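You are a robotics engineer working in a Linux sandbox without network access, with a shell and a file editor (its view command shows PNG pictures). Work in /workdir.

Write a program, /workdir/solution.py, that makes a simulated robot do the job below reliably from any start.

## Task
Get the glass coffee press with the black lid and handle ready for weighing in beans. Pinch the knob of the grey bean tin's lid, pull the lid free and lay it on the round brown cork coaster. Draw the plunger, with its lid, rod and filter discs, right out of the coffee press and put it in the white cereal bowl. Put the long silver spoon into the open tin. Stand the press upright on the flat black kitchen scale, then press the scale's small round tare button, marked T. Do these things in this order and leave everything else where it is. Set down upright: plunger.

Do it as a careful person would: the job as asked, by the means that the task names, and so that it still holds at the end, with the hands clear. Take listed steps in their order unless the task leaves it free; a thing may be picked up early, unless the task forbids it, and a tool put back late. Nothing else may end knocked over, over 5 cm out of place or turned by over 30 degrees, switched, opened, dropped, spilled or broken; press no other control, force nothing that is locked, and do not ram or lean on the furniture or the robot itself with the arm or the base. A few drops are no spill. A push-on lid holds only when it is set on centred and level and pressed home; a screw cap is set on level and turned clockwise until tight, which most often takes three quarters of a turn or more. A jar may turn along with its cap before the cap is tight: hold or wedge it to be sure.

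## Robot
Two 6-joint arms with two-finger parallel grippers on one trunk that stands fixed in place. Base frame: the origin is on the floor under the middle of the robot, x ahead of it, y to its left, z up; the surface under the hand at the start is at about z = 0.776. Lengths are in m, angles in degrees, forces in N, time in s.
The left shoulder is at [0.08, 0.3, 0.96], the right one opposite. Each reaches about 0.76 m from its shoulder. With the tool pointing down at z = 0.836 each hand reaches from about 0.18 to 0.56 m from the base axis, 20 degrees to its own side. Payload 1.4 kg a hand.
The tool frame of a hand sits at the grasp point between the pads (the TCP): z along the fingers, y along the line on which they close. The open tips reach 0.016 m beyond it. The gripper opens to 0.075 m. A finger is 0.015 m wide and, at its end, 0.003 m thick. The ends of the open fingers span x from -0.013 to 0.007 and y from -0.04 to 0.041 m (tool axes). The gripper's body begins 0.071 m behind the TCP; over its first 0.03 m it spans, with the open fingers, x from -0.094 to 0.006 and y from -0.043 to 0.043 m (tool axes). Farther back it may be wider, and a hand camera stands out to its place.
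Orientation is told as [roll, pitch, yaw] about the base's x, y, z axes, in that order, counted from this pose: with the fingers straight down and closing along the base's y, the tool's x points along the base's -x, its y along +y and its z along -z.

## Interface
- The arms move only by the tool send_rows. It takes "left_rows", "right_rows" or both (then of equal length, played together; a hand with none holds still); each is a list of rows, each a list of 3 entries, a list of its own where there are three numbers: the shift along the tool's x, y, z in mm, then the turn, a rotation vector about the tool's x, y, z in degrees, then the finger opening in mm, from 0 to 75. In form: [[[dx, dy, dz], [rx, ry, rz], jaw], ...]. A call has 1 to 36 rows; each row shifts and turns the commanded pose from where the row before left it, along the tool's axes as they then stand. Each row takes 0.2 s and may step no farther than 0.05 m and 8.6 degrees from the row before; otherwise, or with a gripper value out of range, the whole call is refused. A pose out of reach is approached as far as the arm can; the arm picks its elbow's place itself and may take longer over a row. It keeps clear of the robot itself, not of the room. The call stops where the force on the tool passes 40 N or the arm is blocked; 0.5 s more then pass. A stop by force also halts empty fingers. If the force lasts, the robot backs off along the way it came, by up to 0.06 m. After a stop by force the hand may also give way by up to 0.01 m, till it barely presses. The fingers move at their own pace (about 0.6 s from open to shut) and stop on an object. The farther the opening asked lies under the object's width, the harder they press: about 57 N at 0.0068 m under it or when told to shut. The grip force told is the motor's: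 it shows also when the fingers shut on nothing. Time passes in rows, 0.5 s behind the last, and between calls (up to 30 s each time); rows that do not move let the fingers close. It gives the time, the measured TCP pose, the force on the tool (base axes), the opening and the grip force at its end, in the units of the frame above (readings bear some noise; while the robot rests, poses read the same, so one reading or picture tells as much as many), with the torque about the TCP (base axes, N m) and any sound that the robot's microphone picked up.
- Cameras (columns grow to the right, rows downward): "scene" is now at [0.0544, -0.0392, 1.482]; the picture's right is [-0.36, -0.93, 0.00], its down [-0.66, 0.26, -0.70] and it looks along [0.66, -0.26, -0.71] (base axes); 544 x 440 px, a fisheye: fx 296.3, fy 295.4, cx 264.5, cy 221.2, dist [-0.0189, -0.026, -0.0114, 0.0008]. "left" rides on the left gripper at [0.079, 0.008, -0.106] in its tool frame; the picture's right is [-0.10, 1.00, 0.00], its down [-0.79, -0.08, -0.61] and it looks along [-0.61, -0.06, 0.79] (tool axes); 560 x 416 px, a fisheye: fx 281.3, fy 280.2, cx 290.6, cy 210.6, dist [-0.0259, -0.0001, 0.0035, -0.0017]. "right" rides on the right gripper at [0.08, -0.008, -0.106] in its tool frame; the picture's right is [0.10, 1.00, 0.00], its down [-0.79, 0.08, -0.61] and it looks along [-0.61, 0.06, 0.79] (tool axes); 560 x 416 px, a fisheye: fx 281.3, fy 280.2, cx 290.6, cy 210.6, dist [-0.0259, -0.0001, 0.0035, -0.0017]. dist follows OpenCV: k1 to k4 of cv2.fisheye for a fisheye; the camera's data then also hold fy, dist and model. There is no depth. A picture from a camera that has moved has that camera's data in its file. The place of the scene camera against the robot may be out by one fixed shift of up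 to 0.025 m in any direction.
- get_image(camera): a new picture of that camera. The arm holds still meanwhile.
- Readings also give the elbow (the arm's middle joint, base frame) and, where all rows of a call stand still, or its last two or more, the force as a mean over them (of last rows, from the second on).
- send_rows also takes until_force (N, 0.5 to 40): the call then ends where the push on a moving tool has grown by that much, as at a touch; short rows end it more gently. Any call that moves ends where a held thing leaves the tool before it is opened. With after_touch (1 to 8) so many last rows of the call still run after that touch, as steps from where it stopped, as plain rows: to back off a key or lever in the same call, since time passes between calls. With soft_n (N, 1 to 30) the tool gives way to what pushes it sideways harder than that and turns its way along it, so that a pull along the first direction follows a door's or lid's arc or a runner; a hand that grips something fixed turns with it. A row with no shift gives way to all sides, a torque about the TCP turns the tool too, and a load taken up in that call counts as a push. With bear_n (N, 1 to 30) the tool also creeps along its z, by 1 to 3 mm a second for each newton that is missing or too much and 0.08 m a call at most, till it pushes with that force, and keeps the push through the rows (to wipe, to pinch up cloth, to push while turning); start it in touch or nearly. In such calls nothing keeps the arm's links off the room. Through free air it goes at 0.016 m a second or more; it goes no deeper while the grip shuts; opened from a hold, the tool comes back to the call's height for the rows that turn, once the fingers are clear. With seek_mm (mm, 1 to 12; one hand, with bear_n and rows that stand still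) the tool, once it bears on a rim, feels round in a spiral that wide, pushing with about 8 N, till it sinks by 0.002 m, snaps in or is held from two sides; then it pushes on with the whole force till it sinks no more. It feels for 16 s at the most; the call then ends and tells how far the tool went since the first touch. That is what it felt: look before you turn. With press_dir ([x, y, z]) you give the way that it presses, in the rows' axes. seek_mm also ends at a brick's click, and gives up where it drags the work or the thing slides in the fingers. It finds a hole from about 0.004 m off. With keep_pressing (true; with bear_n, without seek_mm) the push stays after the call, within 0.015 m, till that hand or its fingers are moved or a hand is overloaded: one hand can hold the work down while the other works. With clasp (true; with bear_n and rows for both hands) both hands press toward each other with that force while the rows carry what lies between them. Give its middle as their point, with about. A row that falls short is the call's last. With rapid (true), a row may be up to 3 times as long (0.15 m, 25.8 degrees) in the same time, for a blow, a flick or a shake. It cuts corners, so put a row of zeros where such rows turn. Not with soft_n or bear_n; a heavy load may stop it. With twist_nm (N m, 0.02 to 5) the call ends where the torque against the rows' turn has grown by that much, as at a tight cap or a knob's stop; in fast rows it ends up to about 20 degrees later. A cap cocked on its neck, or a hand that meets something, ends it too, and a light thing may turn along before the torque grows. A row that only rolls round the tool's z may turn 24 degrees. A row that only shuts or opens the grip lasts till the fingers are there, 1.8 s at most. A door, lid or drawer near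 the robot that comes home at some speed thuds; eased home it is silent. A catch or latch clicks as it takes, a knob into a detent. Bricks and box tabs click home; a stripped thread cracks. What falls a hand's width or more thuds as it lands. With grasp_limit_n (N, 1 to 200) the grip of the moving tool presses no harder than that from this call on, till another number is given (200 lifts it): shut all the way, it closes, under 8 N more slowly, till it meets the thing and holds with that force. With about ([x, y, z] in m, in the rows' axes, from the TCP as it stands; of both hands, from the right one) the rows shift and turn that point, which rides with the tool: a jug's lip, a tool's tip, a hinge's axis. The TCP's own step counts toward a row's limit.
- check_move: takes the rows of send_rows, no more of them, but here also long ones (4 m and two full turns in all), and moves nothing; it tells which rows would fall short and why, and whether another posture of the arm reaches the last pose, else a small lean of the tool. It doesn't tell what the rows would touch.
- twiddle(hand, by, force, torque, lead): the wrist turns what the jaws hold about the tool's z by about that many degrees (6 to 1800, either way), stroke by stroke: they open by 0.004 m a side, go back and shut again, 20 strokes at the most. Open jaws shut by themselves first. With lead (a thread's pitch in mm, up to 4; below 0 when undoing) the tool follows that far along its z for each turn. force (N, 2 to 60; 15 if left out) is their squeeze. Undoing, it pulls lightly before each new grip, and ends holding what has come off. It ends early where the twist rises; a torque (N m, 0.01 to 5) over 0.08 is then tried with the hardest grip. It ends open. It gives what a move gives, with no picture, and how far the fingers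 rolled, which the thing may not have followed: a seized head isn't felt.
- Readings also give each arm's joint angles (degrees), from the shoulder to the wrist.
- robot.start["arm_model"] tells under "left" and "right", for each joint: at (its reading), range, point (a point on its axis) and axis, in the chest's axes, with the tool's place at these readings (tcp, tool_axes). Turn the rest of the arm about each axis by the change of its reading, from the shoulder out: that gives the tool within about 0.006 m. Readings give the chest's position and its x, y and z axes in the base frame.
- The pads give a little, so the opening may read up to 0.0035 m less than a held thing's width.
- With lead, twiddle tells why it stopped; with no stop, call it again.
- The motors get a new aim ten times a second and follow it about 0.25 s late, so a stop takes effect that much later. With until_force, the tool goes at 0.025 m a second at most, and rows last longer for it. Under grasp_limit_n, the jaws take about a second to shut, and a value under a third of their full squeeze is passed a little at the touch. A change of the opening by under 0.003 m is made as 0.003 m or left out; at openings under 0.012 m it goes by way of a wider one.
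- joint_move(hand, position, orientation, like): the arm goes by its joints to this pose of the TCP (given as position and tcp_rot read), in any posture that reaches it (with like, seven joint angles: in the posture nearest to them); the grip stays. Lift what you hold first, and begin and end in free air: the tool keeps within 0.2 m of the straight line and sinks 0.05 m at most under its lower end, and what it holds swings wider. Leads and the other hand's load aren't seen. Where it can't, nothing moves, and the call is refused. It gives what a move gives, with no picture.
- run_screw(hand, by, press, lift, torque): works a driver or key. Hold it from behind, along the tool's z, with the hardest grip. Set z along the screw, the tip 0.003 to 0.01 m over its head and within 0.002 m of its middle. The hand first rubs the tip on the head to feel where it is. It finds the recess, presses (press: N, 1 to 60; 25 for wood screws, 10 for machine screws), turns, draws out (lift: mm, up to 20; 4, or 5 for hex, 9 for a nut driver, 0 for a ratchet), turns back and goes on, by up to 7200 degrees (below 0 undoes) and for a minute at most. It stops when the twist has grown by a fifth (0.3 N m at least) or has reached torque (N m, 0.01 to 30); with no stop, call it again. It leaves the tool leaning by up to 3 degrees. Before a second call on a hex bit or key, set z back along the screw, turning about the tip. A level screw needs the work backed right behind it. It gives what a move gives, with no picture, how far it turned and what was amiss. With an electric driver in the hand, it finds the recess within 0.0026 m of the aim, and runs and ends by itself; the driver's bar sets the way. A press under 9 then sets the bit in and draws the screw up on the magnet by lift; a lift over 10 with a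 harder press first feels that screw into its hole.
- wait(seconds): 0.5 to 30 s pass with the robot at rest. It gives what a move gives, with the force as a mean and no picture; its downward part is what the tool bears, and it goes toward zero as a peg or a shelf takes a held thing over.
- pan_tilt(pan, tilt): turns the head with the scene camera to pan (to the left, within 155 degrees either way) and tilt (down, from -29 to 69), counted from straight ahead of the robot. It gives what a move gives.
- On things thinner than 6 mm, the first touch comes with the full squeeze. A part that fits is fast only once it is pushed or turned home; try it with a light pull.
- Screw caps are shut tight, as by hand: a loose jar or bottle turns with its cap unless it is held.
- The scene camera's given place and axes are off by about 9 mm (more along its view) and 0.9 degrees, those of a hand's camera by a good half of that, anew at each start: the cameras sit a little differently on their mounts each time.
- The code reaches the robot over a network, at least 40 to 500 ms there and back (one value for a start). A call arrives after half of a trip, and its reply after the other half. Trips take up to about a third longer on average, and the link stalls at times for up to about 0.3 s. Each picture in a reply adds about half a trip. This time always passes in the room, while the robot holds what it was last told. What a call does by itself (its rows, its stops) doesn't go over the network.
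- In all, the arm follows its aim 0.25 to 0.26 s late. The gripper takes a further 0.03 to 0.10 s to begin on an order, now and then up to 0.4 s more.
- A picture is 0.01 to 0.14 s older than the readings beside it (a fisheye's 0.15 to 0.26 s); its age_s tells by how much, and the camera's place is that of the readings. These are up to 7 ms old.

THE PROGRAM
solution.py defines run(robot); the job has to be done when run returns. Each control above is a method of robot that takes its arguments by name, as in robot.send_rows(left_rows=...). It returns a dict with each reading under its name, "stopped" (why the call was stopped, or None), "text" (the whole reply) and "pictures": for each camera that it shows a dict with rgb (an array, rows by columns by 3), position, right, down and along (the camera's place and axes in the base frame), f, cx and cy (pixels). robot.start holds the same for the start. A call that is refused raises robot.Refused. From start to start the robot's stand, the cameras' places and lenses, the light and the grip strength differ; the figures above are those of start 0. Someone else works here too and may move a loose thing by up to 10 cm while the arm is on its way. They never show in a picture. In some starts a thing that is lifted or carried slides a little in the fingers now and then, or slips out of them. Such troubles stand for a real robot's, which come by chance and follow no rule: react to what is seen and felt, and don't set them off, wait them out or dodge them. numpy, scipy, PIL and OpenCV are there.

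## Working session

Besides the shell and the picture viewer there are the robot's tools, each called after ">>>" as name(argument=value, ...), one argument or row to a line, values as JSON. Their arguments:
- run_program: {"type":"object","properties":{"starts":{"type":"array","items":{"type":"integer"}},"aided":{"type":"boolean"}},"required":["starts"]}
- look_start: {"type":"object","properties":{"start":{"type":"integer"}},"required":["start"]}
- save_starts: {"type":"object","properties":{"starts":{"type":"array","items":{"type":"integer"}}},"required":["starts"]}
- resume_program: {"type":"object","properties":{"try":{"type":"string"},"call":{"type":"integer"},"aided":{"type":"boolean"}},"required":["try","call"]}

Start 0 reads:
time_s: 0.0
left_position: [0.3969, 0.3014, 0.885]
left_tcp_rot: [0.4, -0.1, -0.3]
left_force: [-0.5, 0.7, 0.7]
left_torque: [-0.01, 0.03, 0.01]
left_width: 0.075
left_gripper_force: 0.1
left_joint angles: [0.0, 26.7, 0.0, 93.3, 59.9, 90.4, -0.3]
left_elbow: [0.199, 0.3001, 1.1961]
right_position: [0.3957, -0.2992, 0.8838]
right_tcp_rot: [-0.3, 0.3, 0.5]
right_force: [0.1, 0.4, 0.3]
right_torque: [0.02, 0.0, 0.0]
right_width: 0.075
right_gripper_force: 0.2
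right_joint angles: [0.3, 26.8, 0.0, 93.4, 60.0, 90.3, -0.2]
right_elbow: [0.1989, -0.2991, 1.1959]
chest position: [0.0001, -0.0, 0.9598]
chest axes: [[1.0, 0.0, 0.0], [0.0, 1.0, 0.0], [0.0, 0.0, 1.0]]
head pan, tilt: [-21.3, 45.2]
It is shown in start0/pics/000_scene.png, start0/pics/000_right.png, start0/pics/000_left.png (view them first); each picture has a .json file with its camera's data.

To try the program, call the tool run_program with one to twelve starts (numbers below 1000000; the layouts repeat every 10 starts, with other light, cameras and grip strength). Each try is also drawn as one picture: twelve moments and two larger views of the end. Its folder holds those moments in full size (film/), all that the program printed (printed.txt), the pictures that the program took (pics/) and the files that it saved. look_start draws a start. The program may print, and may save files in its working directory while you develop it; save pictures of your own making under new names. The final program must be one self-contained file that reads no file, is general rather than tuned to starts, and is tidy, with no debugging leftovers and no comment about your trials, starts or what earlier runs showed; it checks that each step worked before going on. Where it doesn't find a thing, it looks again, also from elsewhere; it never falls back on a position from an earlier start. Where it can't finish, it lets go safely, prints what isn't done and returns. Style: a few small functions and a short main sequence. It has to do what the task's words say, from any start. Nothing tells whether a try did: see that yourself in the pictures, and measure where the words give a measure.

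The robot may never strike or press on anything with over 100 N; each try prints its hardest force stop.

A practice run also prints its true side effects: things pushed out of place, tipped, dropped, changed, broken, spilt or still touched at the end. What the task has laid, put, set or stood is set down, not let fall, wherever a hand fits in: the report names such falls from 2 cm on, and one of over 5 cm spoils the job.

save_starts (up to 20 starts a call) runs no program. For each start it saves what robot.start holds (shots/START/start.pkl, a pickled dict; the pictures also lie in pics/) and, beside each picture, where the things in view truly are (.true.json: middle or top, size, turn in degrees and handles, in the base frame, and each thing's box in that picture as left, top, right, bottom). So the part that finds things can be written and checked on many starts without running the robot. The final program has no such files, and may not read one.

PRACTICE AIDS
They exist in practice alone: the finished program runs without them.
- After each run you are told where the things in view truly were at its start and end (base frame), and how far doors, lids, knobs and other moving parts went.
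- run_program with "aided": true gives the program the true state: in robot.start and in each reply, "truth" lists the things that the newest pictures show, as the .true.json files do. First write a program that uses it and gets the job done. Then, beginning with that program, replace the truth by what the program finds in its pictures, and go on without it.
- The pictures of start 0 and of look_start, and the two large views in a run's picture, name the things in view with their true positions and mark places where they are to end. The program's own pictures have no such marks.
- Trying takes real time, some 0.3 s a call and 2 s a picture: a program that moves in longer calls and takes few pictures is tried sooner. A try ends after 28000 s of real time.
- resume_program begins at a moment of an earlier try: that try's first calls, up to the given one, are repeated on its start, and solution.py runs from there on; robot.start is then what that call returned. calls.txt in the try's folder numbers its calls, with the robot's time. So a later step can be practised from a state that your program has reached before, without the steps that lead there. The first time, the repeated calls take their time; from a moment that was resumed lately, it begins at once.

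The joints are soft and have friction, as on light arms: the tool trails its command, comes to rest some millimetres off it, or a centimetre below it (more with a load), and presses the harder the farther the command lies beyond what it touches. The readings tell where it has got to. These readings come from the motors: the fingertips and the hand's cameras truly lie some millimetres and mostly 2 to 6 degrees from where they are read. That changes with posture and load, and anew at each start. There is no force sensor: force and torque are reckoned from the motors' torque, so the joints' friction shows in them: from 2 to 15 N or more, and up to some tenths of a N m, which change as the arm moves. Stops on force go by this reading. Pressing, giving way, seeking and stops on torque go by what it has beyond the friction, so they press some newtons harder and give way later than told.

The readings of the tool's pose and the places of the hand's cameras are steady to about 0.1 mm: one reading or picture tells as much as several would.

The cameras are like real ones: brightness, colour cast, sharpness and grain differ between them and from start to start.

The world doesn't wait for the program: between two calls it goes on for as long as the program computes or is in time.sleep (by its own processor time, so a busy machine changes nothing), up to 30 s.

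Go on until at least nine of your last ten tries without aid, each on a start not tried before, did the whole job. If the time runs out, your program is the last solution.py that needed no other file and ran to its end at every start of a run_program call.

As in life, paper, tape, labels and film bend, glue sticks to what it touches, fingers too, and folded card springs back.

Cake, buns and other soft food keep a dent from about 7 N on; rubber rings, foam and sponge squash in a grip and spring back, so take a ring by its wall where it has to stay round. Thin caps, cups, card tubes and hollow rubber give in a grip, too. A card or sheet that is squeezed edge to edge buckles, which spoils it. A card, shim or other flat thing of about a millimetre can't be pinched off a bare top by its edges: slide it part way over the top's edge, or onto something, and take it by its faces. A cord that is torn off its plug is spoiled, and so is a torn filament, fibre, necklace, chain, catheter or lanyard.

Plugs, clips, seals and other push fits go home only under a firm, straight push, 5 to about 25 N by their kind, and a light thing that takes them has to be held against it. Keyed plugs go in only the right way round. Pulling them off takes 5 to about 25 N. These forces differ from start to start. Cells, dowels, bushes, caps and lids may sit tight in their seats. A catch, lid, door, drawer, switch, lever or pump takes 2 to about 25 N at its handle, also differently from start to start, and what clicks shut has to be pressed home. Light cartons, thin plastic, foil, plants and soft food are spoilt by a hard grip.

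```bash
cd /workdir; ls -laR . | head -50; cat start0/pics/*.json; nproc; free -g; python3 -V; pip list 2>/dev/null
```

```text
.:
total 16
drwxr-xr-x  4 agent agent 4096 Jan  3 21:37 .
drwxr-xr-x 22 root  root  4096 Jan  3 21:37 ..
drwxr-xr-x  2 agent agent 4096 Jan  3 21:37 pics
drwxr-xr-x  3 agent agent 4096 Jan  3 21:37 start0

./pics:
total 8
drwxr-xr-x 2 agent agent 4096 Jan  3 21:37 .
drwxr-xr-x 4 agent agent 4096 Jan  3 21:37 ..

./start0:
total 12
drwxr-xr-x 3 agent agent 4096 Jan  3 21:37 .
drwxr-xr-x 4 agent agent 4096 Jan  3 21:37 ..
drwxr-xr-x 2 agent agent 4096 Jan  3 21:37 pics

./start0/pics:
total 956
drwxr-xr-x 2 agent agent   4096 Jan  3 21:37 .
drwxr-xr-x 3 agent agent   4096 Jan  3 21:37 ..
-rw-r--r-- 1 agent agent    275 Jan  1  1970 000_left.json
-rw-r--r-- 1 agent agent 283223 Jan  1  1970 000_left.png
-rw-r--r-- 1 agent agent    276 Jan  1  1970 000_right.json
-rw-r--r-- 1 agent agent 321153 Jan  1  1970 000_right.png
-rw-r--r-- 1 agent agent    276 Jan  1  1970 000_scene.json
-rw-r--r-- 1 agent agent 345018 Jan  1  1970 000_scene.png
{"position": [0.3176, 0.3092, 0.9909], "right": [0.104, 0.9945, 0.0085], "down": [0.7854, -0.0874, 0.6128], "along": [0.6102, -0.057, -0.7902], "f": 281.3, "cx": 290.6, "cy": 210.6, "fy": 280.2, "dist": [-0.0259, -0.0001, 0.0035, -0.0017], "model": "fisheye", "age_s": 0.218}{"position": [0.3164, -0.307, 0.9909], "right": [-0.1061, 0.9944, -0.0051], "down": [0.7892, 0.0873, 0.6079], "along": [0.6049, 0.0605, -0.794], "f": 281.3, "cx": 290.6, "cy": 210.6, "fy": 280.2, "dist": [-0.0259, -0.0001, 0.0035, -0.0017], "model": "fisheye", "age_s": 0.193}{"position": [0.0544, -0.0392, 1.482], "right": [-0.3636, -0.9316, 0.0], "down": [-0.6608, 0.2579, -0.7049], "along": [0.6566, -0.2563, -0.7093], "f": 296.3, "cx": 264.5, "cy":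 221.2, "fy": 295.4, "dist": [-0.0189, -0.026, -0.0114, 0.0008], "model": "fisheye", "age_s": 0.175}2
               total        used        free      shared  buff/cache   available
Mem:               3           0           3           0           0           3
Swap:              0           0           0
Python 3.13.15
```

View /workdir/start0/pics/000_scene.png

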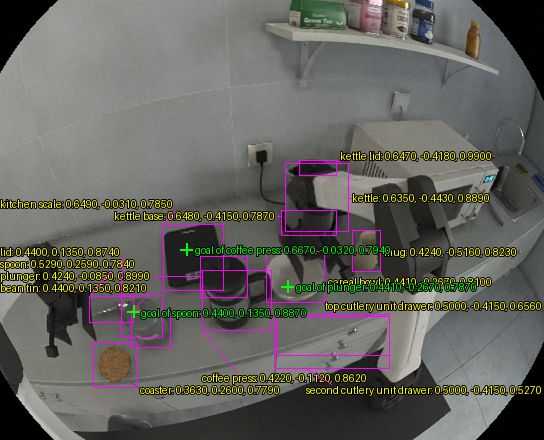

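View /workdir/start0/pics/000_right.png

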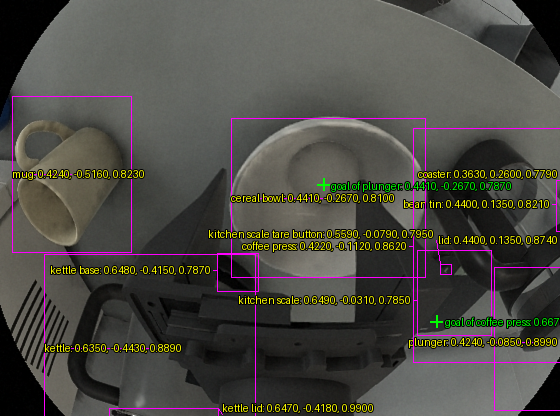

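View /workdir/start0/pics/000_left.png

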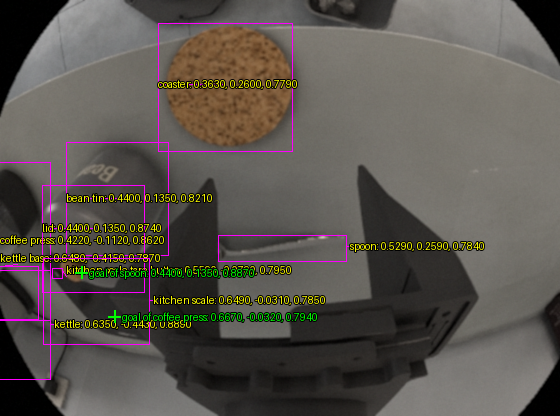

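>>> save_starts(
  starts=[0,1,2,3,4,5,6,7,8,9,10,11,12,13,14,15,16,17,18,19],
)

```text
shots/0: start.pkl, pics/000_scene.true.json, pics/000_right.true.json, pics/000_left.true.json
shots/1: start.pkl, pics/000_scene.true.json, pics/000_right.true.json, pics/000_left.true.json
shots/2: start.pkl, pics/000_scene.true.json, pics/000_right.true.json, pics/000_left.true.json
shots/3: start.pkl, pics/000_scene.true.json, pics/000_right.true.json, pics/000_left.true.json
shots/4: start.pkl, pics/000_scene.true.json, pics/000_right.true.json, pics/000_left.true.json
shots/5: start.pkl, pics/000_scene.true.json, pics/000_right.true.json, pics/000_left.true.json
shots/6: start.pkl, pics/000_scene.true.json, pics/000_right.true.json, pics/000_left.true.json
shots/7: start.pkl, pics/000_scene.true.json, pics/000_right.true.json, pics/000_left.true.json
shots/8: start.pkl, pics/000_scene.true.json, pics/000_right.true.json, pics/000_left.true.json
shots/9: start.pkl, pics/000_scene.true.json, pics/000_right.true.json, pics/000_left.true.json
shots/10: start.pkl, pics/000_scene.true.json, pics/000_right.true.json, pics/000_left.true.json
shots/11: start.pkl, pics/000_scene.true.json, pics/000_right.true.json, pics/000_left.true.json
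shots/12: start.pkl, pics/000_scene.true.json, pics/000_right.true.json, pics/000_left.true.json
shots/13: start.pkl, pics/000_scene.true.json, pics/000_right.true.json, pics/000_left.true.json
shots/14: start.pkl, pics/000_scene.true.json, pics/000_right.true.json, pics/000_left.true.json
shots/15: start.pkl, pics/000_scene.true.json, pics/000_right.true.json, pics/000_left.true.json
shots/16: start.pkl, pics/000_scene.true.json, pics/000_right.true.json, pics/000_left.true.json
shots/17: start.pkl, pics/000_scene.true.json, pics/000_right.true.json, pics/000_left.true.json
shots/18: start.pkl, pics/000_scene.true.json, pics/000_right.true.json, pics/000_left.true.json
shots/19: start.pkl, pics/000_scene.true.json, pics/000_right.true.json, pics/000_left.true.json
```

```bash
cd /workdir; ls -la shots/0 shots/0/pics; cat shots/0/pics/000_scene.true.json; python3 -c "
import pickle
d=pickle.load(open('shots/0/start.pkl','rb'))
for k,v in d.items():
    if k=='pictures':
        for c,p in v.items(): print(c,{a:(b if a!='rgb' else b.shape) for a,b in p.items()})
    else: print(k,repr(v))
import cv2,scipy,numpy; print(cv2.__version__,scipy.__version__,numpy.__version__)
"; python3 -c "help('modules')" 2>/dev/null | head -100
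```

```text
shots/0:
total 2084
drwxr-xr-x  3 agent agent    4096 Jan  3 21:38 .
drwxr-xr-x 22 agent agent    4096 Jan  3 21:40 ..
drwxr-xr-x  2 agent agent    4096 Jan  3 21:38 pics
-rw-r--r--  1 agent agent 2120804 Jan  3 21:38 start.pkl

shots/0/pics:
total 936
drwxr-xr-x 2 agent agent   4096 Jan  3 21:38 .
drwxr-xr-x 3 agent agent   4096 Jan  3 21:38 ..
-rw-r--r-- 1 agent agent    275 Jan  1  1970 000_left.json
-rw-r--r-- 1 agent agent 275922 Jan  1  1970 000_left.png
-rw-r--r-- 1 agent agent   2930 Jan  1  1970 000_left.true.json
-rw-r--r-- 1 agent agent    276 Jan  1  1970 000_right.json
-rw-r--r-- 1 agent agent 311930 Jan  1  1970 000_right.png
-rw-r--r-- 1 agent agent   3024 Jan  1  1970 000_right.true.json
-rw-r--r-- 1 agent agent    276 Jan  1  1970 000_scene.json
-rw-r--r-- 1 agent agent 329525 Jan  1  1970 000_scene.png
-rw-r--r-- 1 agent agent   3083 Jan  1  1970 000_scene.true.json
{"time_s": 0.0, "things": [{"name": "bean tin", "centre": [0.44, 0.135, 0.821], "size": [0.091, 0.091, 0.09], "yaw": -94.0, "tilt": 0, "foot_top_z": [0.776, 0.866], "box": [131, 310, 170, 347]}, {"name": "plunger", "centre": [0.424, -0.085, 0.899], "size": [0.098, 0.098, 0.202], "yaw": -94.0, "tilt": 0, "foot_top_z": [0.798, 1.0], "handles": [[0.424, -0.085, 0.992]], "box": [200, 256, 247, 297]}, {"name": "cereal bowl", "centre": [0.441, -0.267, 0.81], "size": [0.15, 0.148, 0.068], "yaw": -94.0, "tilt": 0, "foot_top_z": [0.776, 0.844], "box": [266, 251, 324, 302]}, {"name": "spoon", "centre": [0.529, 0.259, 0.784], "size": [0.189, 0.039, 0.018], "yaw": -94.0, "tilt": 0, "foot_top_z": [0.776, 0.793], "handles": [[0.53, 0.285, 0.784]], "box": [89, 296, 133, 322]}, {"name": "coffee press", "centre": [0.422, -0.112, 0.862], "size": [0.154, 0.096, 0.173], "yaw": -94.0, "tilt": 0, "foot_top_z":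 [0.776, 0.949], "handles": [[0.417, -0.182, 0.871]], "box": [202, 270, 271, 330]}, {"name": "kitchen scale pan", "top": [0.667, -0.032, 0.794], "size": [0.146, 0.14], "yaw": -94.0}, {"name": "kitchen scale tare button", "centre": [0.559, -0.079, 0.795], "handles": [[0.559, -0.079, 0.796]], "moves": "slides", "axis": [0.0, 0.0, -1.0], "now": -0.0, "shut_open": [0.0, 0.002]}, {"name": "coaster", "centre": [0.363, 0.26, 0.779], "size": [0.1, 0.1, 0.006], "yaw": -94.0, "tilt": 0, "foot_top_z": [0.776, 0.782], "box": [93, 342, 136, 387]}, {"name": "lid", "centre": [0.44, 0.135, 0.874], "size": [0.096, 0.096, 0.044], "yaw": -94.0, "tilt": 0, "foot_top_z": [0.852, 0.895], "handles": [[0.44, 0.135, 0.891]], "box": [121, 295, 162, 337]}, {"name": "mug", "centre": [0.424, -0.516, 0.823], "size": [0.116, 0.078, 0.095], "yaw": -154.0, "tilt": 0, "foot_top_z": [0.776, 0.871], "handles": [[0.376, -0.539, 0.831]], "box": [352, 230, 380, 271]}, {"name": "top cutlery unit drawer", "centre": [0.5, -0.415, 0.656], "handles": [[0.284, -0.399, 0.67]], "moves": "slides", "axis": [-1.0, 0.07, 0.0], "now": 0.0, "shut_open": [0.0, 0.437], "box": [277, 314, 389, 355]}, {"name": "kettle", "centre": [0.635, -0.443, 0.889], "size": [0.219, 0.156, 0.196], "yaw": -114.0, "tilt": 0, "foot_top_z": [0.792, 0.987], "handles": [[0.597, -0.529, 0.905]], "box": [285, 163, 348, 231]}, {"name": "kettle base", "centre": [0.648, -0.415, 0.787], "size": [0.179, 0.179, 0.023], "yaw": -114.0, "tilt": 0, "foot_top_z": [0.776, 0.799], "box": [281, 210, 336, 235]}, {"name": "kettle lid", "centre": [0.647, -0.418, 0.99], "handles": [[0.653, -0.403, 1.014]], "moves": "turns", "axis": [0.91, -0.41, 0.0], "pivot": [0.623, -0.471, 0.99], "now": -0.0, "shut_open": [0.0, 82.0], "box": [299, 160, 336, 175]}, {"name": "kitchen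 scale", "centre": [0.649, -0.031, 0.785], "size": [0.17, 0.22, 0.018], "yaw": -94.0, "tilt": 0, "foot_top_z": [0.776, 0.794], "box": [163, 224, 223, 290]}, {"name": "second cutlery unit drawer", "centre": [0.5, -0.415, 0.527], "handles": [[0.284, -0.399, 0.541]], "moves": "slides", "axis": [-1.0, 0.07, 0.0], "now": 0.0, "shut_open": [0.0, 0.437], "box": [274, 316, 389, 368]}]}stopped None
text 'time_s: 0.0\nleft_position: [0.3969, 0.3014, 0.885]\nleft_tcp_rot: [0.4, -0.1, -0.3]\nleft_force: [-0.5, 0.7, 0.7]\nleft_torque: [-0.01, 0.03, 0.01]\nleft_width: 0.075\nleft_gripper_force: 0.1\nleft_joint angles: [0.0, 26.7, 0.0, 93.3, 59.9, 90.4, -0.3]\nleft_elbow: [0.199, 0.3001, 1.1961]\nright_position: [0.3957, -0.2992, 0.8838]\nright_tcp_rot: [-0.3, 0.3, 0.5]\nright_force: [0.1, 0.4, 0.3]\nright_torque: [0.02, 0.0, 0.0]\nright_width: 0.075\nright_gripper_force: 0.2\nright_joint angles: [0.3, 26.8, 0.0, 93.4, 60.0, 90.3, -0.2]\nright_elbow: [0.1989, -0.2991, 1.1959]\nchest position: [0.0001, -0.0, 0.9598]\nchest axes: [[1.0, 0.0, 0.0], [0.0, 1.0, 0.0], [0.0, 0.0, 1.0]]\nhead pan, tilt: [-21.3, 45.2]'
time_s 0.0
left_position [0.3969, 0.3014, 0.885]
left_tcp_rot [0.4, -0.1, -0.3]
left_force [-0.5, 0.7, 0.7]
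left_torque [-0.01, 0.03, 0.01]
left_width 0.075
left_gripper_force 0.1
left_joint angles [0.0, 26.7, 0.0, 93.3, 59.9, 90.4, -0.3]
left_elbow [0.199, 0.3001, 1.1961]
right_position [0.3957, -0.2992, 0.8838]
right_tcp_rot [-0.3, 0.3, 0.5]
right_force [0.1, 0.4, 0.3]
right_torque [0.02, 0.0, 0.0]
right_width 0.075
right_gripper_force 0.2
right_joint angles [0.3, 26.8, 0.0, 93.4, 60.0, 90.3, -0.2]
right_elbow [0.1989, -0.2991, 1.1959]
chest position [0.0001, -0.0, 0.9598]
chest axes [[1.0, 0.0, 0.0], [0.0, 1.0, 0.0], [0.0, 0.0, 1.0]]
head pan, tilt [-21.3, 45.2]
scene {'position': array([ 0.0544, -0.0392,  1.482 ]), 'right': array([-0.3636, -0.9316,  0.    ]), 'down': array([-0.6608,  0.2579, -0.7049]), 'along': array([ 0.6566, -0.2563, -0.7093]), 'f': 296.3, 'cx': 264.5, 'cy': 221.2, 'fy': 295.4, 'dist': array([-0.0189, -0.026 , -0.0114,  0.0008]), 'model': 'fisheye', 'age_s': 0.175, 'rgb': (440, 544, 3)}
right {'position': array([ 0.3164, -0.307 ,  0.9909]), 'right': array([-0.1061,  0.9944, -0.0051]), 'down': array([0.7892, 0.0873, 0.6079]), 'along': array([ 0.6049,  0.0605, -0.794 ]), 'f': 281.3, 'cx': 290.6, 'cy': 210.6, 'fy': 280.2, 'dist': array([-0.0259, -0.0001,  0.0035, -0.0017]), 'model': 'fisheye', 'age_s': 0.193, 'rgb': (416, 560, 3)}
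left {'position': array([0.3176, 0.3092, 0.9909]), 'right': array([0.104 , 0.9945, 0.0085]), 'down': array([ 0.7854, -0.0874,  0.6128]), 'along': array([ 0.6102, -0.057 , -0.7902]), 'f': 281.3, 'cx': 290.6, 'cy': 210.6, 'fy': 280.2, 'dist': array([-0.0259, -0.0001,  0.0035, -0.0017]), 'model': 'fisheye', 'age_s': 0.218, 'rgb': (416, 560, 3)}
arm_model {'left': {'at': [0.02, 26.69, 0.0, 93.33, 59.89, 90.44, -0.3], 'range': [[-148.0, 173.0], [-88.0, 118.0], [0.0, 0.0], [2.0, 175.0], [-88.0, 88.0], [2.0, 178.0], [-118.0, 118.0]], 'point': [[0.06, 0.3, -0.0409], [0.08, 0.3, 0.0], [0.08, 0.3, 0.0], [0.1986, 0.2999, 0.2359], [0.4407, 0.2998, 0.1652], [0.4803, 0.2998, 0.0913], [0.4409, 0.3001, 0.0559]], 'axis': [[0.0, 0.0, -1.0], [0.0004, 1.0, 0.0], [0.0, 0.0, 0.0], [0.0004, 1.0, 0.0], [0.0004, 1.0, 0.0], [1.0, -0.0004, 0.0016], [-0.0016, -0.0077, 1.0]], 'slides': [False, False, False, False, False, False, False], 'tcp': [0.3971, 0.3014, -0.0751], 'tool_axes': [[-1.0, 0.0057, -0.0015], [0.0056, 1.0, 0.0077], [0.0016, 0.0077, -1.0]]}, 'right': {'at': [0.32, 26.83, 0.0, 93.41, 60.03, 90.34, -0.22], 'range': [[-148.0, 173.0], [-88.0, 118.0], [0.0, 0.0], [2.0, 175.0], [-88.0, 88.0], [2.0, 178.0], [-118.0, 118.0]], 'point': [[0.06, -0.3, -0.0409], [0.08, -0.2999, 0.0], [0.08, -0.2999, 0.0], [0.1992, -0.2992, 0.2356], [0.441, -0.2979, 0.164], [0.4802, -0.2977, 0.0898], [0.4405, -0.2981, 0.0547]], 'axis': [[0.0, 0.0, 1.0], [-0.0055, 1.0, 0.0], [0.0, 0.0, 0.0], [-0.0055, 1.0, 0.0], [-0.0055, 1.0, 0.0], [-1.0, -0.0055, 0.0047], [-0.0047, -0.0059, -1.0]], 'slides': [False, False, False, False, False, False, False], 'tcp': [0.3959, -0.2993, -0.0761], 'tool_axes': [[-0.9999, -0.0094, 0.0047], [-0.0094, 0.9999, -0.0059], [-0.0047, -0.0059, -1.0]]}}
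4.12.0 1.16.1 2.3.5

Please wait a moment while I gather a list of all available modules...

OpenGL              _stat               fcntl               readline
PIL                 _statistics         filecmp             reprlib
__future__          _string             fileinput           resource
__hello__           _strptime           fnmatch             rlcompleter
__phello__          _struct             fractions           robot_link
_abc                _suggestions        fsspec              runpy
_aix_support        _symtable           ftplib              sched
_android_support    _sysconfig          functools           scipy
_apple_support      _sysconfigdata__linux_x86_64-linux-gnu gc                  secrets
_ast                _testbuffer         genericpath         select
_asyncio            _testcapi           getopt              selectors
_bisect             _testclinic         getpass             shelve
_blake2             _testclinic_limited gettext             shlex
_bz2                _testexternalinspection glfw                shutil
_codecs             _testimportmultiple glob                signal
_codecs_cn          _testinternalcapi   graphlib            site
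_codecs_hk          _testlimitedcapi    grp                 smtplib
_codecs_iso2022     _testmultiphase     gzip                socket
_codecs_jp          _testsinglephase    hashlib             socketserver
_codecs_kr          _thread             heapq               sqlite3
_codecs_tw          _threading_local    hmac                sre_compile
_collections        _tokenize           html                sre_constants
_collections_abc    _tracemalloc        http                sre_parse
_colorize           _typing             idlelib             ssl
_compat_pickle      _uuid               imaplib             stat
_compression        _warnings           importlib           statistics
_contextvars        _weakref            importlib_resources string
_csv                _weakrefset         inspect             stringprep
_ctypes             _xxtestfuzz         io                  struct
_ctypes_test        _zoneinfo           ipaddress           subprocess
_curses             abc                 itertools           symtable
_curses_panel       absl                json                sys
_datetime           antigravity         keyword             sysconfig
_dbm                argparse            linecache           syslog
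_decimal            array               locale              tabnanny
_elementtree        ast                 logging             tarfile
_functools          asyncio             lzma                tempfile
_gdbm               atexit              mailbox             termios
_hashlib            base64              marshal             test
_heapq              bdb                 math                textwrap
_imp                binascii            mimetypes           this
_interpchannels     bisect              mmap                threading
_interpqueues       builtins            modulefinder        time
_interpreters       bz2                 mujoco              timeit
_io                 cProfile            multiprocessing     tkinter
_ios_support        calendar            netrc               token
_json               cmath               ntpath              tokenize
_locale             cmd                 nturl2path          tomllib
_lsprof             code                numbers             trace
_lzma               codecs              numpy               traceback
_markupbase         codeop              opcode              tracemalloc
_md5                collections         operator            tty
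_multibytecodec     colorsys            optparse            turtle
_multiprocessing    compileall          os                  turtledemo
_opcode             concurrent          pathlib             types
_opcode_metadata    configparser        pdb                 typing
_operator           contextlib          pickle              typing_extensions
_osx_support        contextvars         pickletools         unicodedata
_pickle             copy                pkgutil             unittest
_posixshmem         copyreg             platform            urllib
_posixsubprocess    csv                 plistlib            uuid
_py_abc             ctypes              poplib              venv
_pydatetime         curses              posix               warnings
_pydecimal          cv2                 posixpath           wave
_pyio               dataclasses         pprint              weakref
_pylong             datetime            profile             webbrowser
_pyrepl             dbm                 pstats              wsgiref
_queue              decimal             pty                 xml
_random             difflib             pwd                 xmlrpc
_sha1               dis                 py_compile          xxlimited
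_sha2               doctest             pyclbr              xxlimited_35
_sha3               email               pydoc               xxsubtype
_signal             encodings           pydoc_data          zipapp
_sitebuiltins       ensurepip           pyexpat             zipfile
_socket             enum                queue               zipimport
_sqlite3            errno               quopri              zipp
_sre                etils               random              zlib
_ssl                faulthandler        re                  zoneinfo

Enter any module name to get more help.  Or, type "modules spam" to search
for modules whose name or summary contain the string "spam".
```

```bash
cd /workdir; mkdir -p dev tmp; cat > dev/lay.py <<'E'
import json,pickle,glob,sys
import numpy as np
for s in map(int,sys.argv[1:]):
    th={}
    for f in glob.glob(f'shots/{s}/pics/*.true.json'):
        for t in json.load(open(f))['things']: th[t['name']]=t
    d=pickle.load(open(f'shots/{s}/start.pkl','rb'))
    print('== start',s,d['head pan, tilt'],d['left_position'],d['right_position'],d['chest position'],d['pictures']['scene']['position'], d['pictures']['scene']['rgb'].shape,d['pictures']['scene']['f'],d['pictures']['left']['rgb'].shape,d['pictures']['left']['f'])
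    for n in sorted(th):
        t=th[n]
        if 'drawer' in n: continue
        print('  %-28s'%n,t.get('centre',t.get('top')),t.get('size',''),t.get('yaw',''),t.get('foot_top_z',''),t.get('handles',''))
E
python3 dev/lay.py 0 1 2 3 4 5 6 7 8 9 10 11
python3 -c "
import cv2,numpy as np
for k in range(3):
  ims=[cv2.resize(cv2.imread(f'shots/{s}/pics/000_scene.png'),None,fx=1.7,fy=1.7,interpolation=cv2.INTER_CUBIC) for s in range(4*k,4*k+4)]
  cv2.imwrite(f'tmp/m{k}.png',np.vstack([np.hstack(ims[:2]),np.hstack(ims[2:])]))
"
```

```text
== start 0 [-21.3, 45.2] [0.3969, 0.3014, 0.885] [0.3957, -0.2992, 0.8838] [0.0001, -0.0, 0.9598] [ 0.0544 -0.0392  1.482 ] (440, 544, 3) 296.3 (416, 560, 3) 281.3
  bean tin                     [0.44, 0.135, 0.821] [0.091, 0.091, 0.09] -94.0 [0.776, 0.866] 
  cereal bowl                  [0.441, -0.267, 0.81] [0.15, 0.148, 0.068] -94.0 [0.776, 0.844] 
  coaster                      [0.363, 0.26, 0.779] [0.1, 0.1, 0.006] -94.0 [0.776, 0.782] 
  coffee press                 [0.422, -0.112, 0.862] [0.154, 0.096, 0.173] -94.0 [0.776, 0.949] [[0.417, -0.182, 0.871]]
  kettle                       [0.635, -0.443, 0.889] [0.219, 0.156, 0.196] -114.0 [0.792, 0.987] [[0.597, -0.529, 0.905]]
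  kettle base                  [0.648, -0.415, 0.787] [0.179, 0.179, 0.023] -114.0 [0.776, 0.799] 
  kettle lid                   [0.647, -0.418, 0.99]    [[0.653, -0.403, 1.014]]
  kitchen scale                [0.649, -0.031, 0.785] [0.17, 0.22, 0.018] -94.0 [0.776, 0.794] 
  kitchen scale pan            [0.667, -0.032, 0.794] [0.146, 0.14] -94.0  
  kitchen scale tare button    [0.559, -0.079, 0.795]    [[0.559, -0.079, 0.796]]
  lid                          [0.44, 0.135, 0.874] [0.096, 0.096, 0.044] -94.0 [0.852, 0.895] [[0.44, 0.135, 0.891]]
  mug                          [0.424, -0.516, 0.823] [0.116, 0.078, 0.095] -154.0 [0.776, 0.871] [[0.376, -0.539, 0.831]]
  plunger                      [0.424, -0.085, 0.899] [0.098, 0.098, 0.202] -94.0 [0.798, 1.0] [[0.424, -0.085, 0.992]]
  spoon                        [0.529, 0.259, 0.784] [0.189, 0.039, 0.018] -94.0 [0.776, 0.793] [[0.53, 0.285, 0.784]]
== start 1 [-28.2, 40.4] [0.397, 0.3008, 0.886] [0.3972, -0.2996, 0.8853] [0.0, 0.0, 0.96] [ 0.0539 -0.0537  1.4911] (440, 544, 3) 296.3 (416, 560, 3) 281.3
  bean tin                     [0.505, 0.067, 0.824] [0.091, 0.091, 0.09] -95.0 [0.779, 0.869] 
  cereal bowl                  [0.501, -0.335, 0.813] [0.15, 0.148, 0.068] -95.0 [0.779, 0.847] 
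  clear plastic bag            [0.65, 0.586, 0.78]    
  coaster                      [0.431, 0.193, 0.782] [0.1, 0.1, 0.006] -95.0 [0.779, 0.785] 
  coffee press                 [0.485, -0.179, 0.866] [0.154, 0.096, 0.173] -95.0 [0.779, 0.952] [[0.479, -0.249, 0.874]]
  kettle                       [0.692, -0.514, 0.893] [0.219, 0.156, 0.196] -115.0 [0.795, 0.991] [[0.653, -0.599, 0.908]]
  kettle base                  [0.706, -0.486, 0.791] [0.179, 0.179, 0.023] -115.0 [0.779, 0.802] 
  kettle lid                   [0.705, -0.489, 0.994]    [[0.711, -0.474, 1.018]]
  kettle switch                [0.595, -0.495, 0.817]    [[0.59, -0.496, 0.821]]
  kitchen scale                [0.712, -0.102, 0.788] [0.17, 0.22, 0.018] -95.0 [0.779, 0.797] 
  kitchen scale pan            [0.73, -0.103, 0.797] [0.146, 0.14] -95.0  
  lid                          [0.505, 0.067, 0.877] [0.096, 0.096, 0.044] -95.0 [0.855, 0.899] [[0.505, 0.067, 0.895]]
  mug                          [0.48, -0.584, 0.827] [0.116, 0.078, 0.095] -155.0 [0.779, 0.874] [[0.432, -0.606, 0.835]]
  plunger                      [0.487, -0.153, 0.903] [0.098, 0.098, 0.202] -95.0 [0.801, 1.004] [[0.487, -0.153, 0.995]]
  spoon                        [0.596, 0.189, 0.788] [0.189, 0.039, 0.018] -95.0 [0.779, 0.797] [[0.598, 0.216, 0.788]]
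== start 2 [7.3, 68.8] [0.3941, 0.3008, 0.8919] [0.3966, -0.3028, 0.8843] [-0.0, 0.0001, 0.9599] [0.0231 0.0088 1.445 ] (440, 544, 3) 296.3 (416, 560, 3) 281.3
  bean tin                     [0.474, 0.108, 0.815] [0.091, 0.091, 0.09] -94.0 [0.77, 0.86] 
  cereal bowl                  [0.474, -0.293, 0.804] [0.15, 0.148, 0.068] -94.0 [0.77, 0.838] 
  clear plastic bag            [0.614, 0.629, 0.771]    
  coaster                      [0.399, 0.234, 0.773] [0.1, 0.1, 0.006] -94.0 [0.77, 0.776] 
  coffee press                 [0.455, -0.138, 0.857] [0.154, 0.096, 0.173] -94.0 [0.77, 0.943] [[0.45, -0.208, 0.865]]
  kettle                       [0.666, -0.471, 0.884] [0.219, 0.156, 0.196] -114.0 [0.786, 0.982] [[0.628, -0.556, 0.899]]
  kettle base                  [0.679, -0.442, 0.782] [0.179, 0.179, 0.023] -114.0 [0.77, 0.793] 
  kettle lid                   [0.678, -0.445, 0.985]    [[0.684, -0.43, 1.009]]
  kitchen scale                [0.682, -0.058, 0.779] [0.17, 0.22, 0.018] -94.0 [0.77, 0.788] 
  kitchen scale pan            [0.7, -0.059, 0.788] [0.146, 0.14] -94.0  
  kitchen scale tare button    [0.592, -0.106, 0.789]    [[0.592, -0.106, 0.791]]
  lid                          [0.474, 0.108, 0.868] [0.096, 0.096, 0.044] -94.0 [0.846, 0.89] [[0.474, 0.108, 0.886]]
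  mug                          [0.455, -0.542, 0.818] [0.116, 0.078, 0.095] -154.0 [0.77, 0.865] [[0.406, -0.565, 0.826]]
  plunger                      [0.457, -0.111, 0.894] [0.098, 0.098, 0.202] -94.0 [0.792, 0.995] [[0.457, -0.111, 0.986]]
  spoon                        [0.564, 0.232, 0.779] [0.189, 0.039, 0.018] -94.0 [0.77, 0.788] [[0.566, 0.258, 0.779]]
== start 3 [22.3, 68.8] [0.3968, 0.2972, 0.8849] [0.3987, -0.3009, 0.8846] [-0.0, 0.0001, 0.96] [0.0184 0.0264 1.4449] (440, 544, 3) 296.3 (416, 560, 3) 281.3
  bean tin                     [0.472, 0.111, 0.814] [0.091, 0.091, 0.09] -96.0 [0.769, 0.859] 
  cereal bowl                  [0.463, -0.29, 0.803] [0.15, 0.148, 0.068] -96.0 [0.769, 0.837] 
  coaster                      [0.399, 0.239, 0.772] [0.1, 0.1, 0.006] -96.0 [0.769, 0.775] 
  coffee press                 [0.448, -0.135, 0.855] [0.154, 0.096, 0.173] -96.0 [0.769, 0.942] [[0.441, -0.204, 0.864]]
  kettle                       [0.651, -0.472, 0.882] [0.219, 0.156, 0.196] -116.0 [0.785, 0.98] [[0.611, -0.556, 0.898]]
  kettle base                  [0.665, -0.444, 0.78] [0.179, 0.179, 0.023] -116.0 [0.769, 0.792] 
  kettle lid                   [0.664, -0.447, 0.983]    [[0.67, -0.432, 1.007]]
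  kitchen scale                [0.676, -0.06, 0.778] [0.17, 0.22, 0.018] -96.0 [0.769, 0.787] 
  kitchen scale pan            [0.694, -0.062, 0.787] [0.146, 0.14] -96.0  
  kitchen scale tare button    [0.585, -0.106, 0.788]    [[0.585, -0.106, 0.789]]
  lid                          [0.472, 0.111, 0.867] [0.096, 0.096, 0.044] -96.0 [0.845, 0.888] [[0.472, 0.111, 0.884]]
  mug                          [0.438, -0.539, 0.816] [0.116, 0.078, 0.095] -156.0 [0.769, 0.864] [[0.389, -0.561, 0.824]]
  plunger                      [0.451, -0.108, 0.892] [0.098, 0.098, 0.202] -96.0 [0.791, 0.993] [[0.451, -0.108, 0.985]]
  spoon                        [0.564, 0.233, 0.777] [0.189, 0.039, 0.018] -96.0 [0.769, 0.786] [[0.567, 0.259, 0.777]]
== start 4 [-20.6, 41.8] [0.3967, 0.3025, 0.8849] [0.3983, -0.2998, 0.8842] [0.0, -0.0001, 0.9599] [ 0.0588 -0.0394  1.4885] (440, 544, 3) 296.3 (416, 560, 3) 281.3
  bean tin                     [0.493, 0.105, 0.819] [0.091, 0.091, 0.09] -90.0 [0.774, 0.864] 
  cereal bowl                  [0.525, -0.295, 0.808] [0.15, 0.148, 0.068] -90.0 [0.774, 0.842] 
  clear plastic bag            [0.591, 0.635, 0.775]    
  coaster                      [0.408, 0.225, 0.777] [0.1, 0.1, 0.006] -90.0 [0.774, 0.78] 
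  coffee press                 [0.494, -0.142, 0.86] [0.154, 0.096, 0.173] -90.0 [0.774, 0.947] [[0.494, -0.212, 0.869]]
  kettle                       [0.731, -0.457, 0.888] [0.219, 0.156, 0.196] -110.0 [0.79, 0.986] [[0.699, -0.545, 0.903]]
  kettle base                  [0.741, -0.427, 0.785] [0.179, 0.179, 0.023] -110.0 [0.774, 0.797] 
  kettle lid                   [0.741, -0.43, 0.989]    [[0.746, -0.415, 1.012]]
  kitchen scale                [0.714, -0.044, 0.783] [0.17, 0.22, 0.018] -90.0 [0.774, 0.792] 
  kitchen scale pan            [0.732, -0.044, 0.792] [0.146, 0.14] -90.0  
  kitchen scale tare button    [0.628, -0.099, 0.793]    [[0.628, -0.099, 0.794]]
  lid                          [0.493, 0.105, 0.872] [0.096, 0.096, 0.044] -90.0 [0.85, 0.894] [[0.493, 0.105, 0.889]]
  mug                          [0.526, -0.545, 0.821] [0.116, 0.078, 0.095] -150.0 [0.774, 0.869] [[0.479, -0.572, 0.829]]
  plunger                      [0.494, -0.115, 0.897] [0.098, 0.098, 0.202] -90.0 [0.796, 0.998] [[0.494, -0.115, 0.99]]
  spoon                        [0.573, 0.236, 0.783] [0.189, 0.039, 0.018] -90.0 [0.774, 0.792] [[0.573, 0.262, 0.782]]
== start 5 [-39.1, 25.7] [0.3995, 0.3003, 0.8855] [0.3967, -0.2997, 0.8844] [-0.0002, -0.0001, 0.96] [ 0.0517 -0.0795  1.5222] (440, 544, 3) 296.3 (416, 560, 3) 281.3
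  bean tin                     [0.591, -0.162, 0.827] [0.091, 0.091, 0.09] -91.0 [0.782, 0.872] 
  cereal bowl                  [0.612, -0.563, 0.816] [0.15, 0.148, 0.068] -91.0 [0.782, 0.85] 
  clear plastic bag            [0.702, 0.365, 0.783]    
  coaster                      [0.508, -0.04, 0.785] [0.1, 0.1, 0.006] -91.0 [0.782, 0.788] 
  coffee press                 [0.585, -0.409, 0.869] [0.154, 0.096, 0.173] -91.0 [0.782, 0.955] [[0.583, -0.479, 0.877]]
  kitchen scale                [0.807, -0.317, 0.791] [0.17, 0.22, 0.018] -91.0 [0.782, 0.8] 
  kitchen scale pan            [0.825, -0.317, 0.8] [0.146, 0.14] -91.0  
  lid                          [0.591, -0.162, 0.88] [0.096, 0.096, 0.044] -91.0 [0.858, 0.902] [[0.591, -0.162, 0.897]]
  plunger                      [0.586, -0.382, 0.905] [0.098, 0.098, 0.202] -91.0 [0.804, 1.007] [[0.586, -0.382, 0.998]]
  saucer                       [0.64, 0.632, 0.793] [0.16, 0.16, 0.021] -11.0 [0.782, 0.803] 
  spoon                        [0.674, -0.034, 0.791] [0.189, 0.039, 0.018] -91.0 [0.782, 0.8] [[0.674, -0.008, 0.791]]
== start 6 [18.1, 52.6] [0.3963, 0.3012, 0.8853] [0.3968, -0.3003, 0.8842] [-0.0002, 0.0001, 0.96] [0.0466 0.0303 1.4687] (440, 544, 3) 296.3 (416, 560, 3) 281.3
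  bean tin                     [0.435, 0.138, 0.814] [0.091, 0.091, 0.09] -91.0 [0.769, 0.859] 
  cereal bowl                  [0.456, -0.262, 0.803] [0.15, 0.148, 0.068] -91.0 [0.769, 0.837] 
  coaster                      [0.352, 0.26, 0.772] [0.1, 0.1, 0.006] -91.0 [0.769, 0.775] 
  coffee press                 [0.429, -0.108, 0.856] [0.154, 0.096, 0.173] -91.0 [0.769, 0.942] [[0.428, -0.179, 0.865]]
  kettle                       [0.658, -0.429, 0.883] [0.219, 0.156, 0.196] -111.0 [0.785, 0.981] [[0.624, -0.517, 0.899]]
  kettle base                  [0.669, -0.4, 0.781] [0.179, 0.179, 0.023] -111.0 [0.769, 0.792] 
  kettle lid                   [0.668, -0.403, 0.984]    [[0.674, -0.388, 1.008]]
  kitchen scale                [0.651, -0.016, 0.778] [0.17, 0.22, 0.018] -91.0 [0.769, 0.787] 
  kitchen scale pan            [0.669, -0.017, 0.787] [0.146, 0.14] -91.0  
  kitchen scale tare button    [0.564, -0.07, 0.789]    [[0.564, -0.07, 0.79]]
  lid                          [0.435, 0.138, 0.867] [0.096, 0.096, 0.044] -91.0 [0.846, 0.889] [[0.435, 0.138, 0.885]]
  mug                          [0.386, -0.699, 0.817] [0.116, 0.078, 0.095] -91.0 [0.769, 0.864] [[0.385, -0.752, 0.825]]
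  plunger                      [0.43, -0.082, 0.893] [0.098, 0.098, 0.202] -91.0 [0.791, 0.994] [[0.43, -0.082, 0.985]]
  spoon                        [0.518, 0.267, 0.778] [0.189, 0.039, 0.018] -91.0 [0.769, 0.787] [[0.518, 0.293, 0.778]]
== start 7 [9.7, 65.5] [0.3976, 0.3002, 0.885] [0.396, -0.3029, 0.8844] [0.0001, 0.0, 0.9601] [0.0287 0.0127 1.4491] (440, 544, 3) 296.3 (416, 560, 3) 281.3
  bean tin                     [0.494, 0.117, 0.816] [0.091, 0.091, 0.09] -88.0 [0.771, 0.861] 
  cereal bowl                  [0.538, -0.282, 0.805] [0.15, 0.148, 0.068] -88.0 [0.771, 0.839] 
  clear plastic bag            [0.576, 0.649, 0.772]    
  coaster                      [0.405, 0.234, 0.774] [0.1, 0.1, 0.006] -88.0 [0.771, 0.777] 
  coffee press                 [0.503, -0.13, 0.858] [0.154, 0.096, 0.173] -88.0 [0.771, 0.944] [[0.505, -0.2, 0.866]]
  kettle                       [0.749, -0.437, 0.885] [0.219, 0.156, 0.196] -108.0 [0.787, 0.983] [[0.72, -0.526, 0.9]]
  kettle base                  [0.759, -0.407, 0.783] [0.179, 0.179, 0.023] -108.0 [0.771, 0.794] 
  kettle lid                   [0.758, -0.411, 0.986]    [[0.762, -0.395, 1.009]]
  kitchen scale pan            [0.737, -0.025, 0.789] [0.146, 0.14] -88.0  
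  kitchen scale tare button    [0.635, -0.083, 0.79]    [[0.635, -0.083, 0.792]]
  lid                          [0.494, 0.117, 0.869] [0.096, 0.096, 0.044] -88.0 [0.847, 0.891] [[0.494, 0.117, 0.887]]
  mug                          [0.493, -0.722, 0.819] [0.116, 0.078, 0.095] -88.0 [0.771, 0.866] [[0.495, -0.775, 0.827]]
  plunger                      [0.502, -0.103, 0.894] [0.098, 0.098, 0.202] -88.0 [0.793, 0.996] [[0.502, -0.103, 0.987]]
  spoon                        [0.57, 0.25, 0.78] [0.189, 0.039, 0.018] -88.0 [0.771, 0.789] [[0.569, 0.276, 0.78]]
== start 8 [0.6, 36.2] [0.3977, 0.3012, 0.8863] [0.3977, -0.2993, 0.8853] [-0.0001, -0.0001, 0.9601] [7.1900e-02 1.2000e-03 1.4998e+00] (440, 544, 3) 296.3 (416, 560, 3) 281.3
  bean tin                     [0.48, 0.066, 0.813] [0.091, 0.091, 0.09] -95.0 [0.768, 0.858] 
  cereal bowl                  [0.478, -0.335, 0.802] [0.15, 0.148, 0.068] -95.0 [0.768, 0.836] 
  clear plastic bag            [0.622, 0.585, 0.769]    
  coaster                      [0.405, 0.192, 0.771] [0.1, 0.1, 0.006] -95.0 [0.768, 0.774] 
  coffee press                 [0.46, -0.18, 0.855] [0.154, 0.096, 0.173] -95.0 [0.768, 0.941] [[0.455, -0.25, 0.863]]
  kettle                       [0.669, -0.514, 0.882] [0.219, 0.156, 0.196] -115.0 [0.784, 0.98] [[0.63, -0.599, 0.897]]
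  kettle base                  [0.682, -0.486, 0.78] [0.179, 0.179, 0.023] -115.0 [0.768, 0.791] 
  kettle lid                   [0.681, -0.489, 0.983]    [[0.688, -0.474, 1.006]]
  kettle switch                [0.572, -0.496, 0.806]    [[0.566, -0.496, 0.81]]
  kitchen scale                [0.687, -0.102, 0.777] [0.17, 0.22, 0.018] -95.0 [0.768, 0.786] 
  kitchen scale pan            [0.705, -0.103, 0.786] [0.146, 0.14] -95.0  
  lid                          [0.48, 0.066, 0.866] [0.096, 0.096, 0.044] -95.0 [0.844, 0.888] [[0.48, 0.066, 0.883]]
  mug                          [0.458, -0.585, 0.816] [0.116, 0.078, 0.095] -155.0 [0.768, 0.863] [[0.409, -0.608, 0.824]]
  plunger                      [0.462, -0.154, 0.891] [0.098, 0.098, 0.202] -95.0 [0.79, 0.993] [[0.462, -0.154, 0.984]]
  spoon                        [0.57, 0.189, 0.777] [0.189, 0.039, 0.018] -95.0 [0.768, 0.786] [[0.572, 0.215, 0.777]]
== start 9 [-44.8, 35.8] [0.3973, 0.2994, 0.8856] [0.3975, -0.2997, 0.8841] [0.0001, -0.0001, 0.9601] [ 0.038  -0.0833  1.5005] (440, 544, 3) 296.3 (416, 560, 3) 281.3
  bean tin                     [0.569, -0.204, 0.827] [0.091, 0.091, 0.09] -97.0 [0.782, 0.872] 
  cereal bowl                  [0.551, -0.605, 0.816] [0.15, 0.148, 0.068] -97.0 [0.782, 0.85] 
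  clear plastic bag            [0.731, 0.31, 0.782]    
  coaster                      [0.499, -0.075, 0.785] [0.1, 0.1, 0.006] -97.0 [0.782, 0.788] 
  coffee press                 [0.54, -0.449, 0.868] [0.154, 0.096, 0.173] -97.0 [0.782, 0.955] [[0.531, -0.519, 0.877]]
  kitchen scale                [0.77, -0.379, 0.791] [0.17, 0.22, 0.018] -97.0 [0.782, 0.8] 
  kitchen scale pan            [0.788, -0.381, 0.8] [0.146, 0.14] -97.0  
  lid                          [0.569, -0.204, 0.88] [0.096, 0.096, 0.044] -97.0 [0.858, 0.901] [[0.569, -0.204, 0.897]]
  plunger                      [0.543, -0.422, 0.905] [0.098, 0.098, 0.202] -97.0 [0.804, 1.006] [[0.543, -0.422, 0.998]]
  saucer                       [0.695, 0.582, 0.792] [0.16, 0.16, 0.021] -17.0 [0.782, 0.803] 
  spoon                        [0.664, -0.084, 0.791] [0.189, 0.039, 0.018] -97.0 [0.782, 0.799] [[0.667, -0.058, 0.79]]
== start 10 [9.8, 34.2] [0.3969, 0.2992, 0.8851] [0.396, -0.301, 0.8842] [0.0002, 0.0001, 0.9599] [0.072  0.0204 1.5039] (440, 544, 3) 296.3 (416, 560, 3) 281.3
  bean tin                     [0.44, 0.135, 0.822] [0.091, 0.091, 0.09] -94.0 [0.777, 0.867] 
  cereal bowl                  [0.441, -0.267, 0.811] [0.15, 0.148, 0.068] -94.0 [0.777, 0.845] 
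  coaster                      [0.363, 0.26, 0.78] [0.1, 0.1, 0.006] -94.0 [0.777, 0.783] 
  coffee press                 [0.422, -0.112, 0.864] [0.154, 0.096, 0.173] -94.0 [0.777, 0.95] [[0.417, -0.182, 0.872]]
  kettle                       [0.635, -0.443, 0.891] [0.219, 0.156, 0.196] -114.0 [0.793, 0.989] [[0.597, -0.529, 0.906]]
  kettle base                  [0.648, -0.415, 0.789] [0.179, 0.179, 0.023] -114.0 [0.777, 0.8] 
  kettle lid                   [0.647, -0.418, 0.992]    [[0.653, -0.403, 1.015]]
  kitchen scale                [0.649, -0.031, 0.786] [0.17, 0.22, 0.018] -94.0 [0.777, 0.795] 
  kitchen scale pan            [0.667, -0.032, 0.795] [0.146, 0.14] -94.0  
  kitchen scale tare button    [0.559, -0.079, 0.796]    [[0.559, -0.079, 0.798]]
  lid                          [0.44, 0.135, 0.875] [0.096, 0.096, 0.044] -94.0 [0.853, 0.897] [[0.44, 0.135, 0.892]]
  mug                          [0.424, -0.516, 0.825] [0.116, 0.078, 0.095] -154.0 [0.777, 0.872] [[0.376, -0.539, 0.833]]
  plunger                      [0.424, -0.085, 0.9] [0.098, 0.098, 0.202] -94.0 [0.799, 1.002] [[0.424, -0.085, 0.993]]
  spoon                        [0.529, 0.259, 0.786] [0.189, 0.039, 0.018] -94.0 [0.777, 0.795] [[0.53, 0.285, 0.786]]
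== start 11 [-6.2, 59.2] [0.397, 0.3011, 0.8849] [0.3966, -0.2977, 0.8838] [-0.0001, -0.0001, 0.96] [ 0.0405 -0.0093  1.458 ] (440, 544, 3) 296.3 (416, 560, 3) 281.3
  bean tin                     [0.584, -0.191, 0.826] [0.091, 0.091, 0.09] -95.0 [0.781, 0.871] 
  cereal bowl                  [0.58, -0.592, 0.815] [0.15, 0.148, 0.068] -95.0 [0.781, 0.849] 
  clear plastic bag            [0.728, 0.328, 0.782]    
  coaster                      [0.509, -0.064, 0.784] [0.1, 0.1, 0.006] -95.0 [0.781, 0.787] 
  coffee press                 [0.563, -0.437, 0.868] [0.154, 0.096, 0.173] -95.0 [0.781, 0.954] [[0.557, -0.507, 0.877]]
  kitchen scale                [0.79, -0.359, 0.79] [0.17, 0.22, 0.018] -95.0 [0.781, 0.799] 
  kitchen scale pan            [0.808, -0.361, 0.799] [0.146, 0.14] -95.0  
  lid                          [0.584, -0.191, 0.879] [0.096, 0.096, 0.044] -95.0 [0.858, 0.901] [[0.584, -0.191, 0.897]]
  plunger                      [0.565, -0.41, 0.905] [0.098, 0.098, 0.202] -95.0 [0.803, 1.006] [[0.565, -0.41, 0.997]]
  saucer                       [0.682, 0.599, 0.792] [0.16, 0.16, 0.021] -15.0 [0.781, 0.802] 
  spoon                        [0.675, -0.068, 0.79] [0.189, 0.039, 0.018] -95.0 [0.781, 0.799] [[0.677, -0.042, 0.79]]
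```

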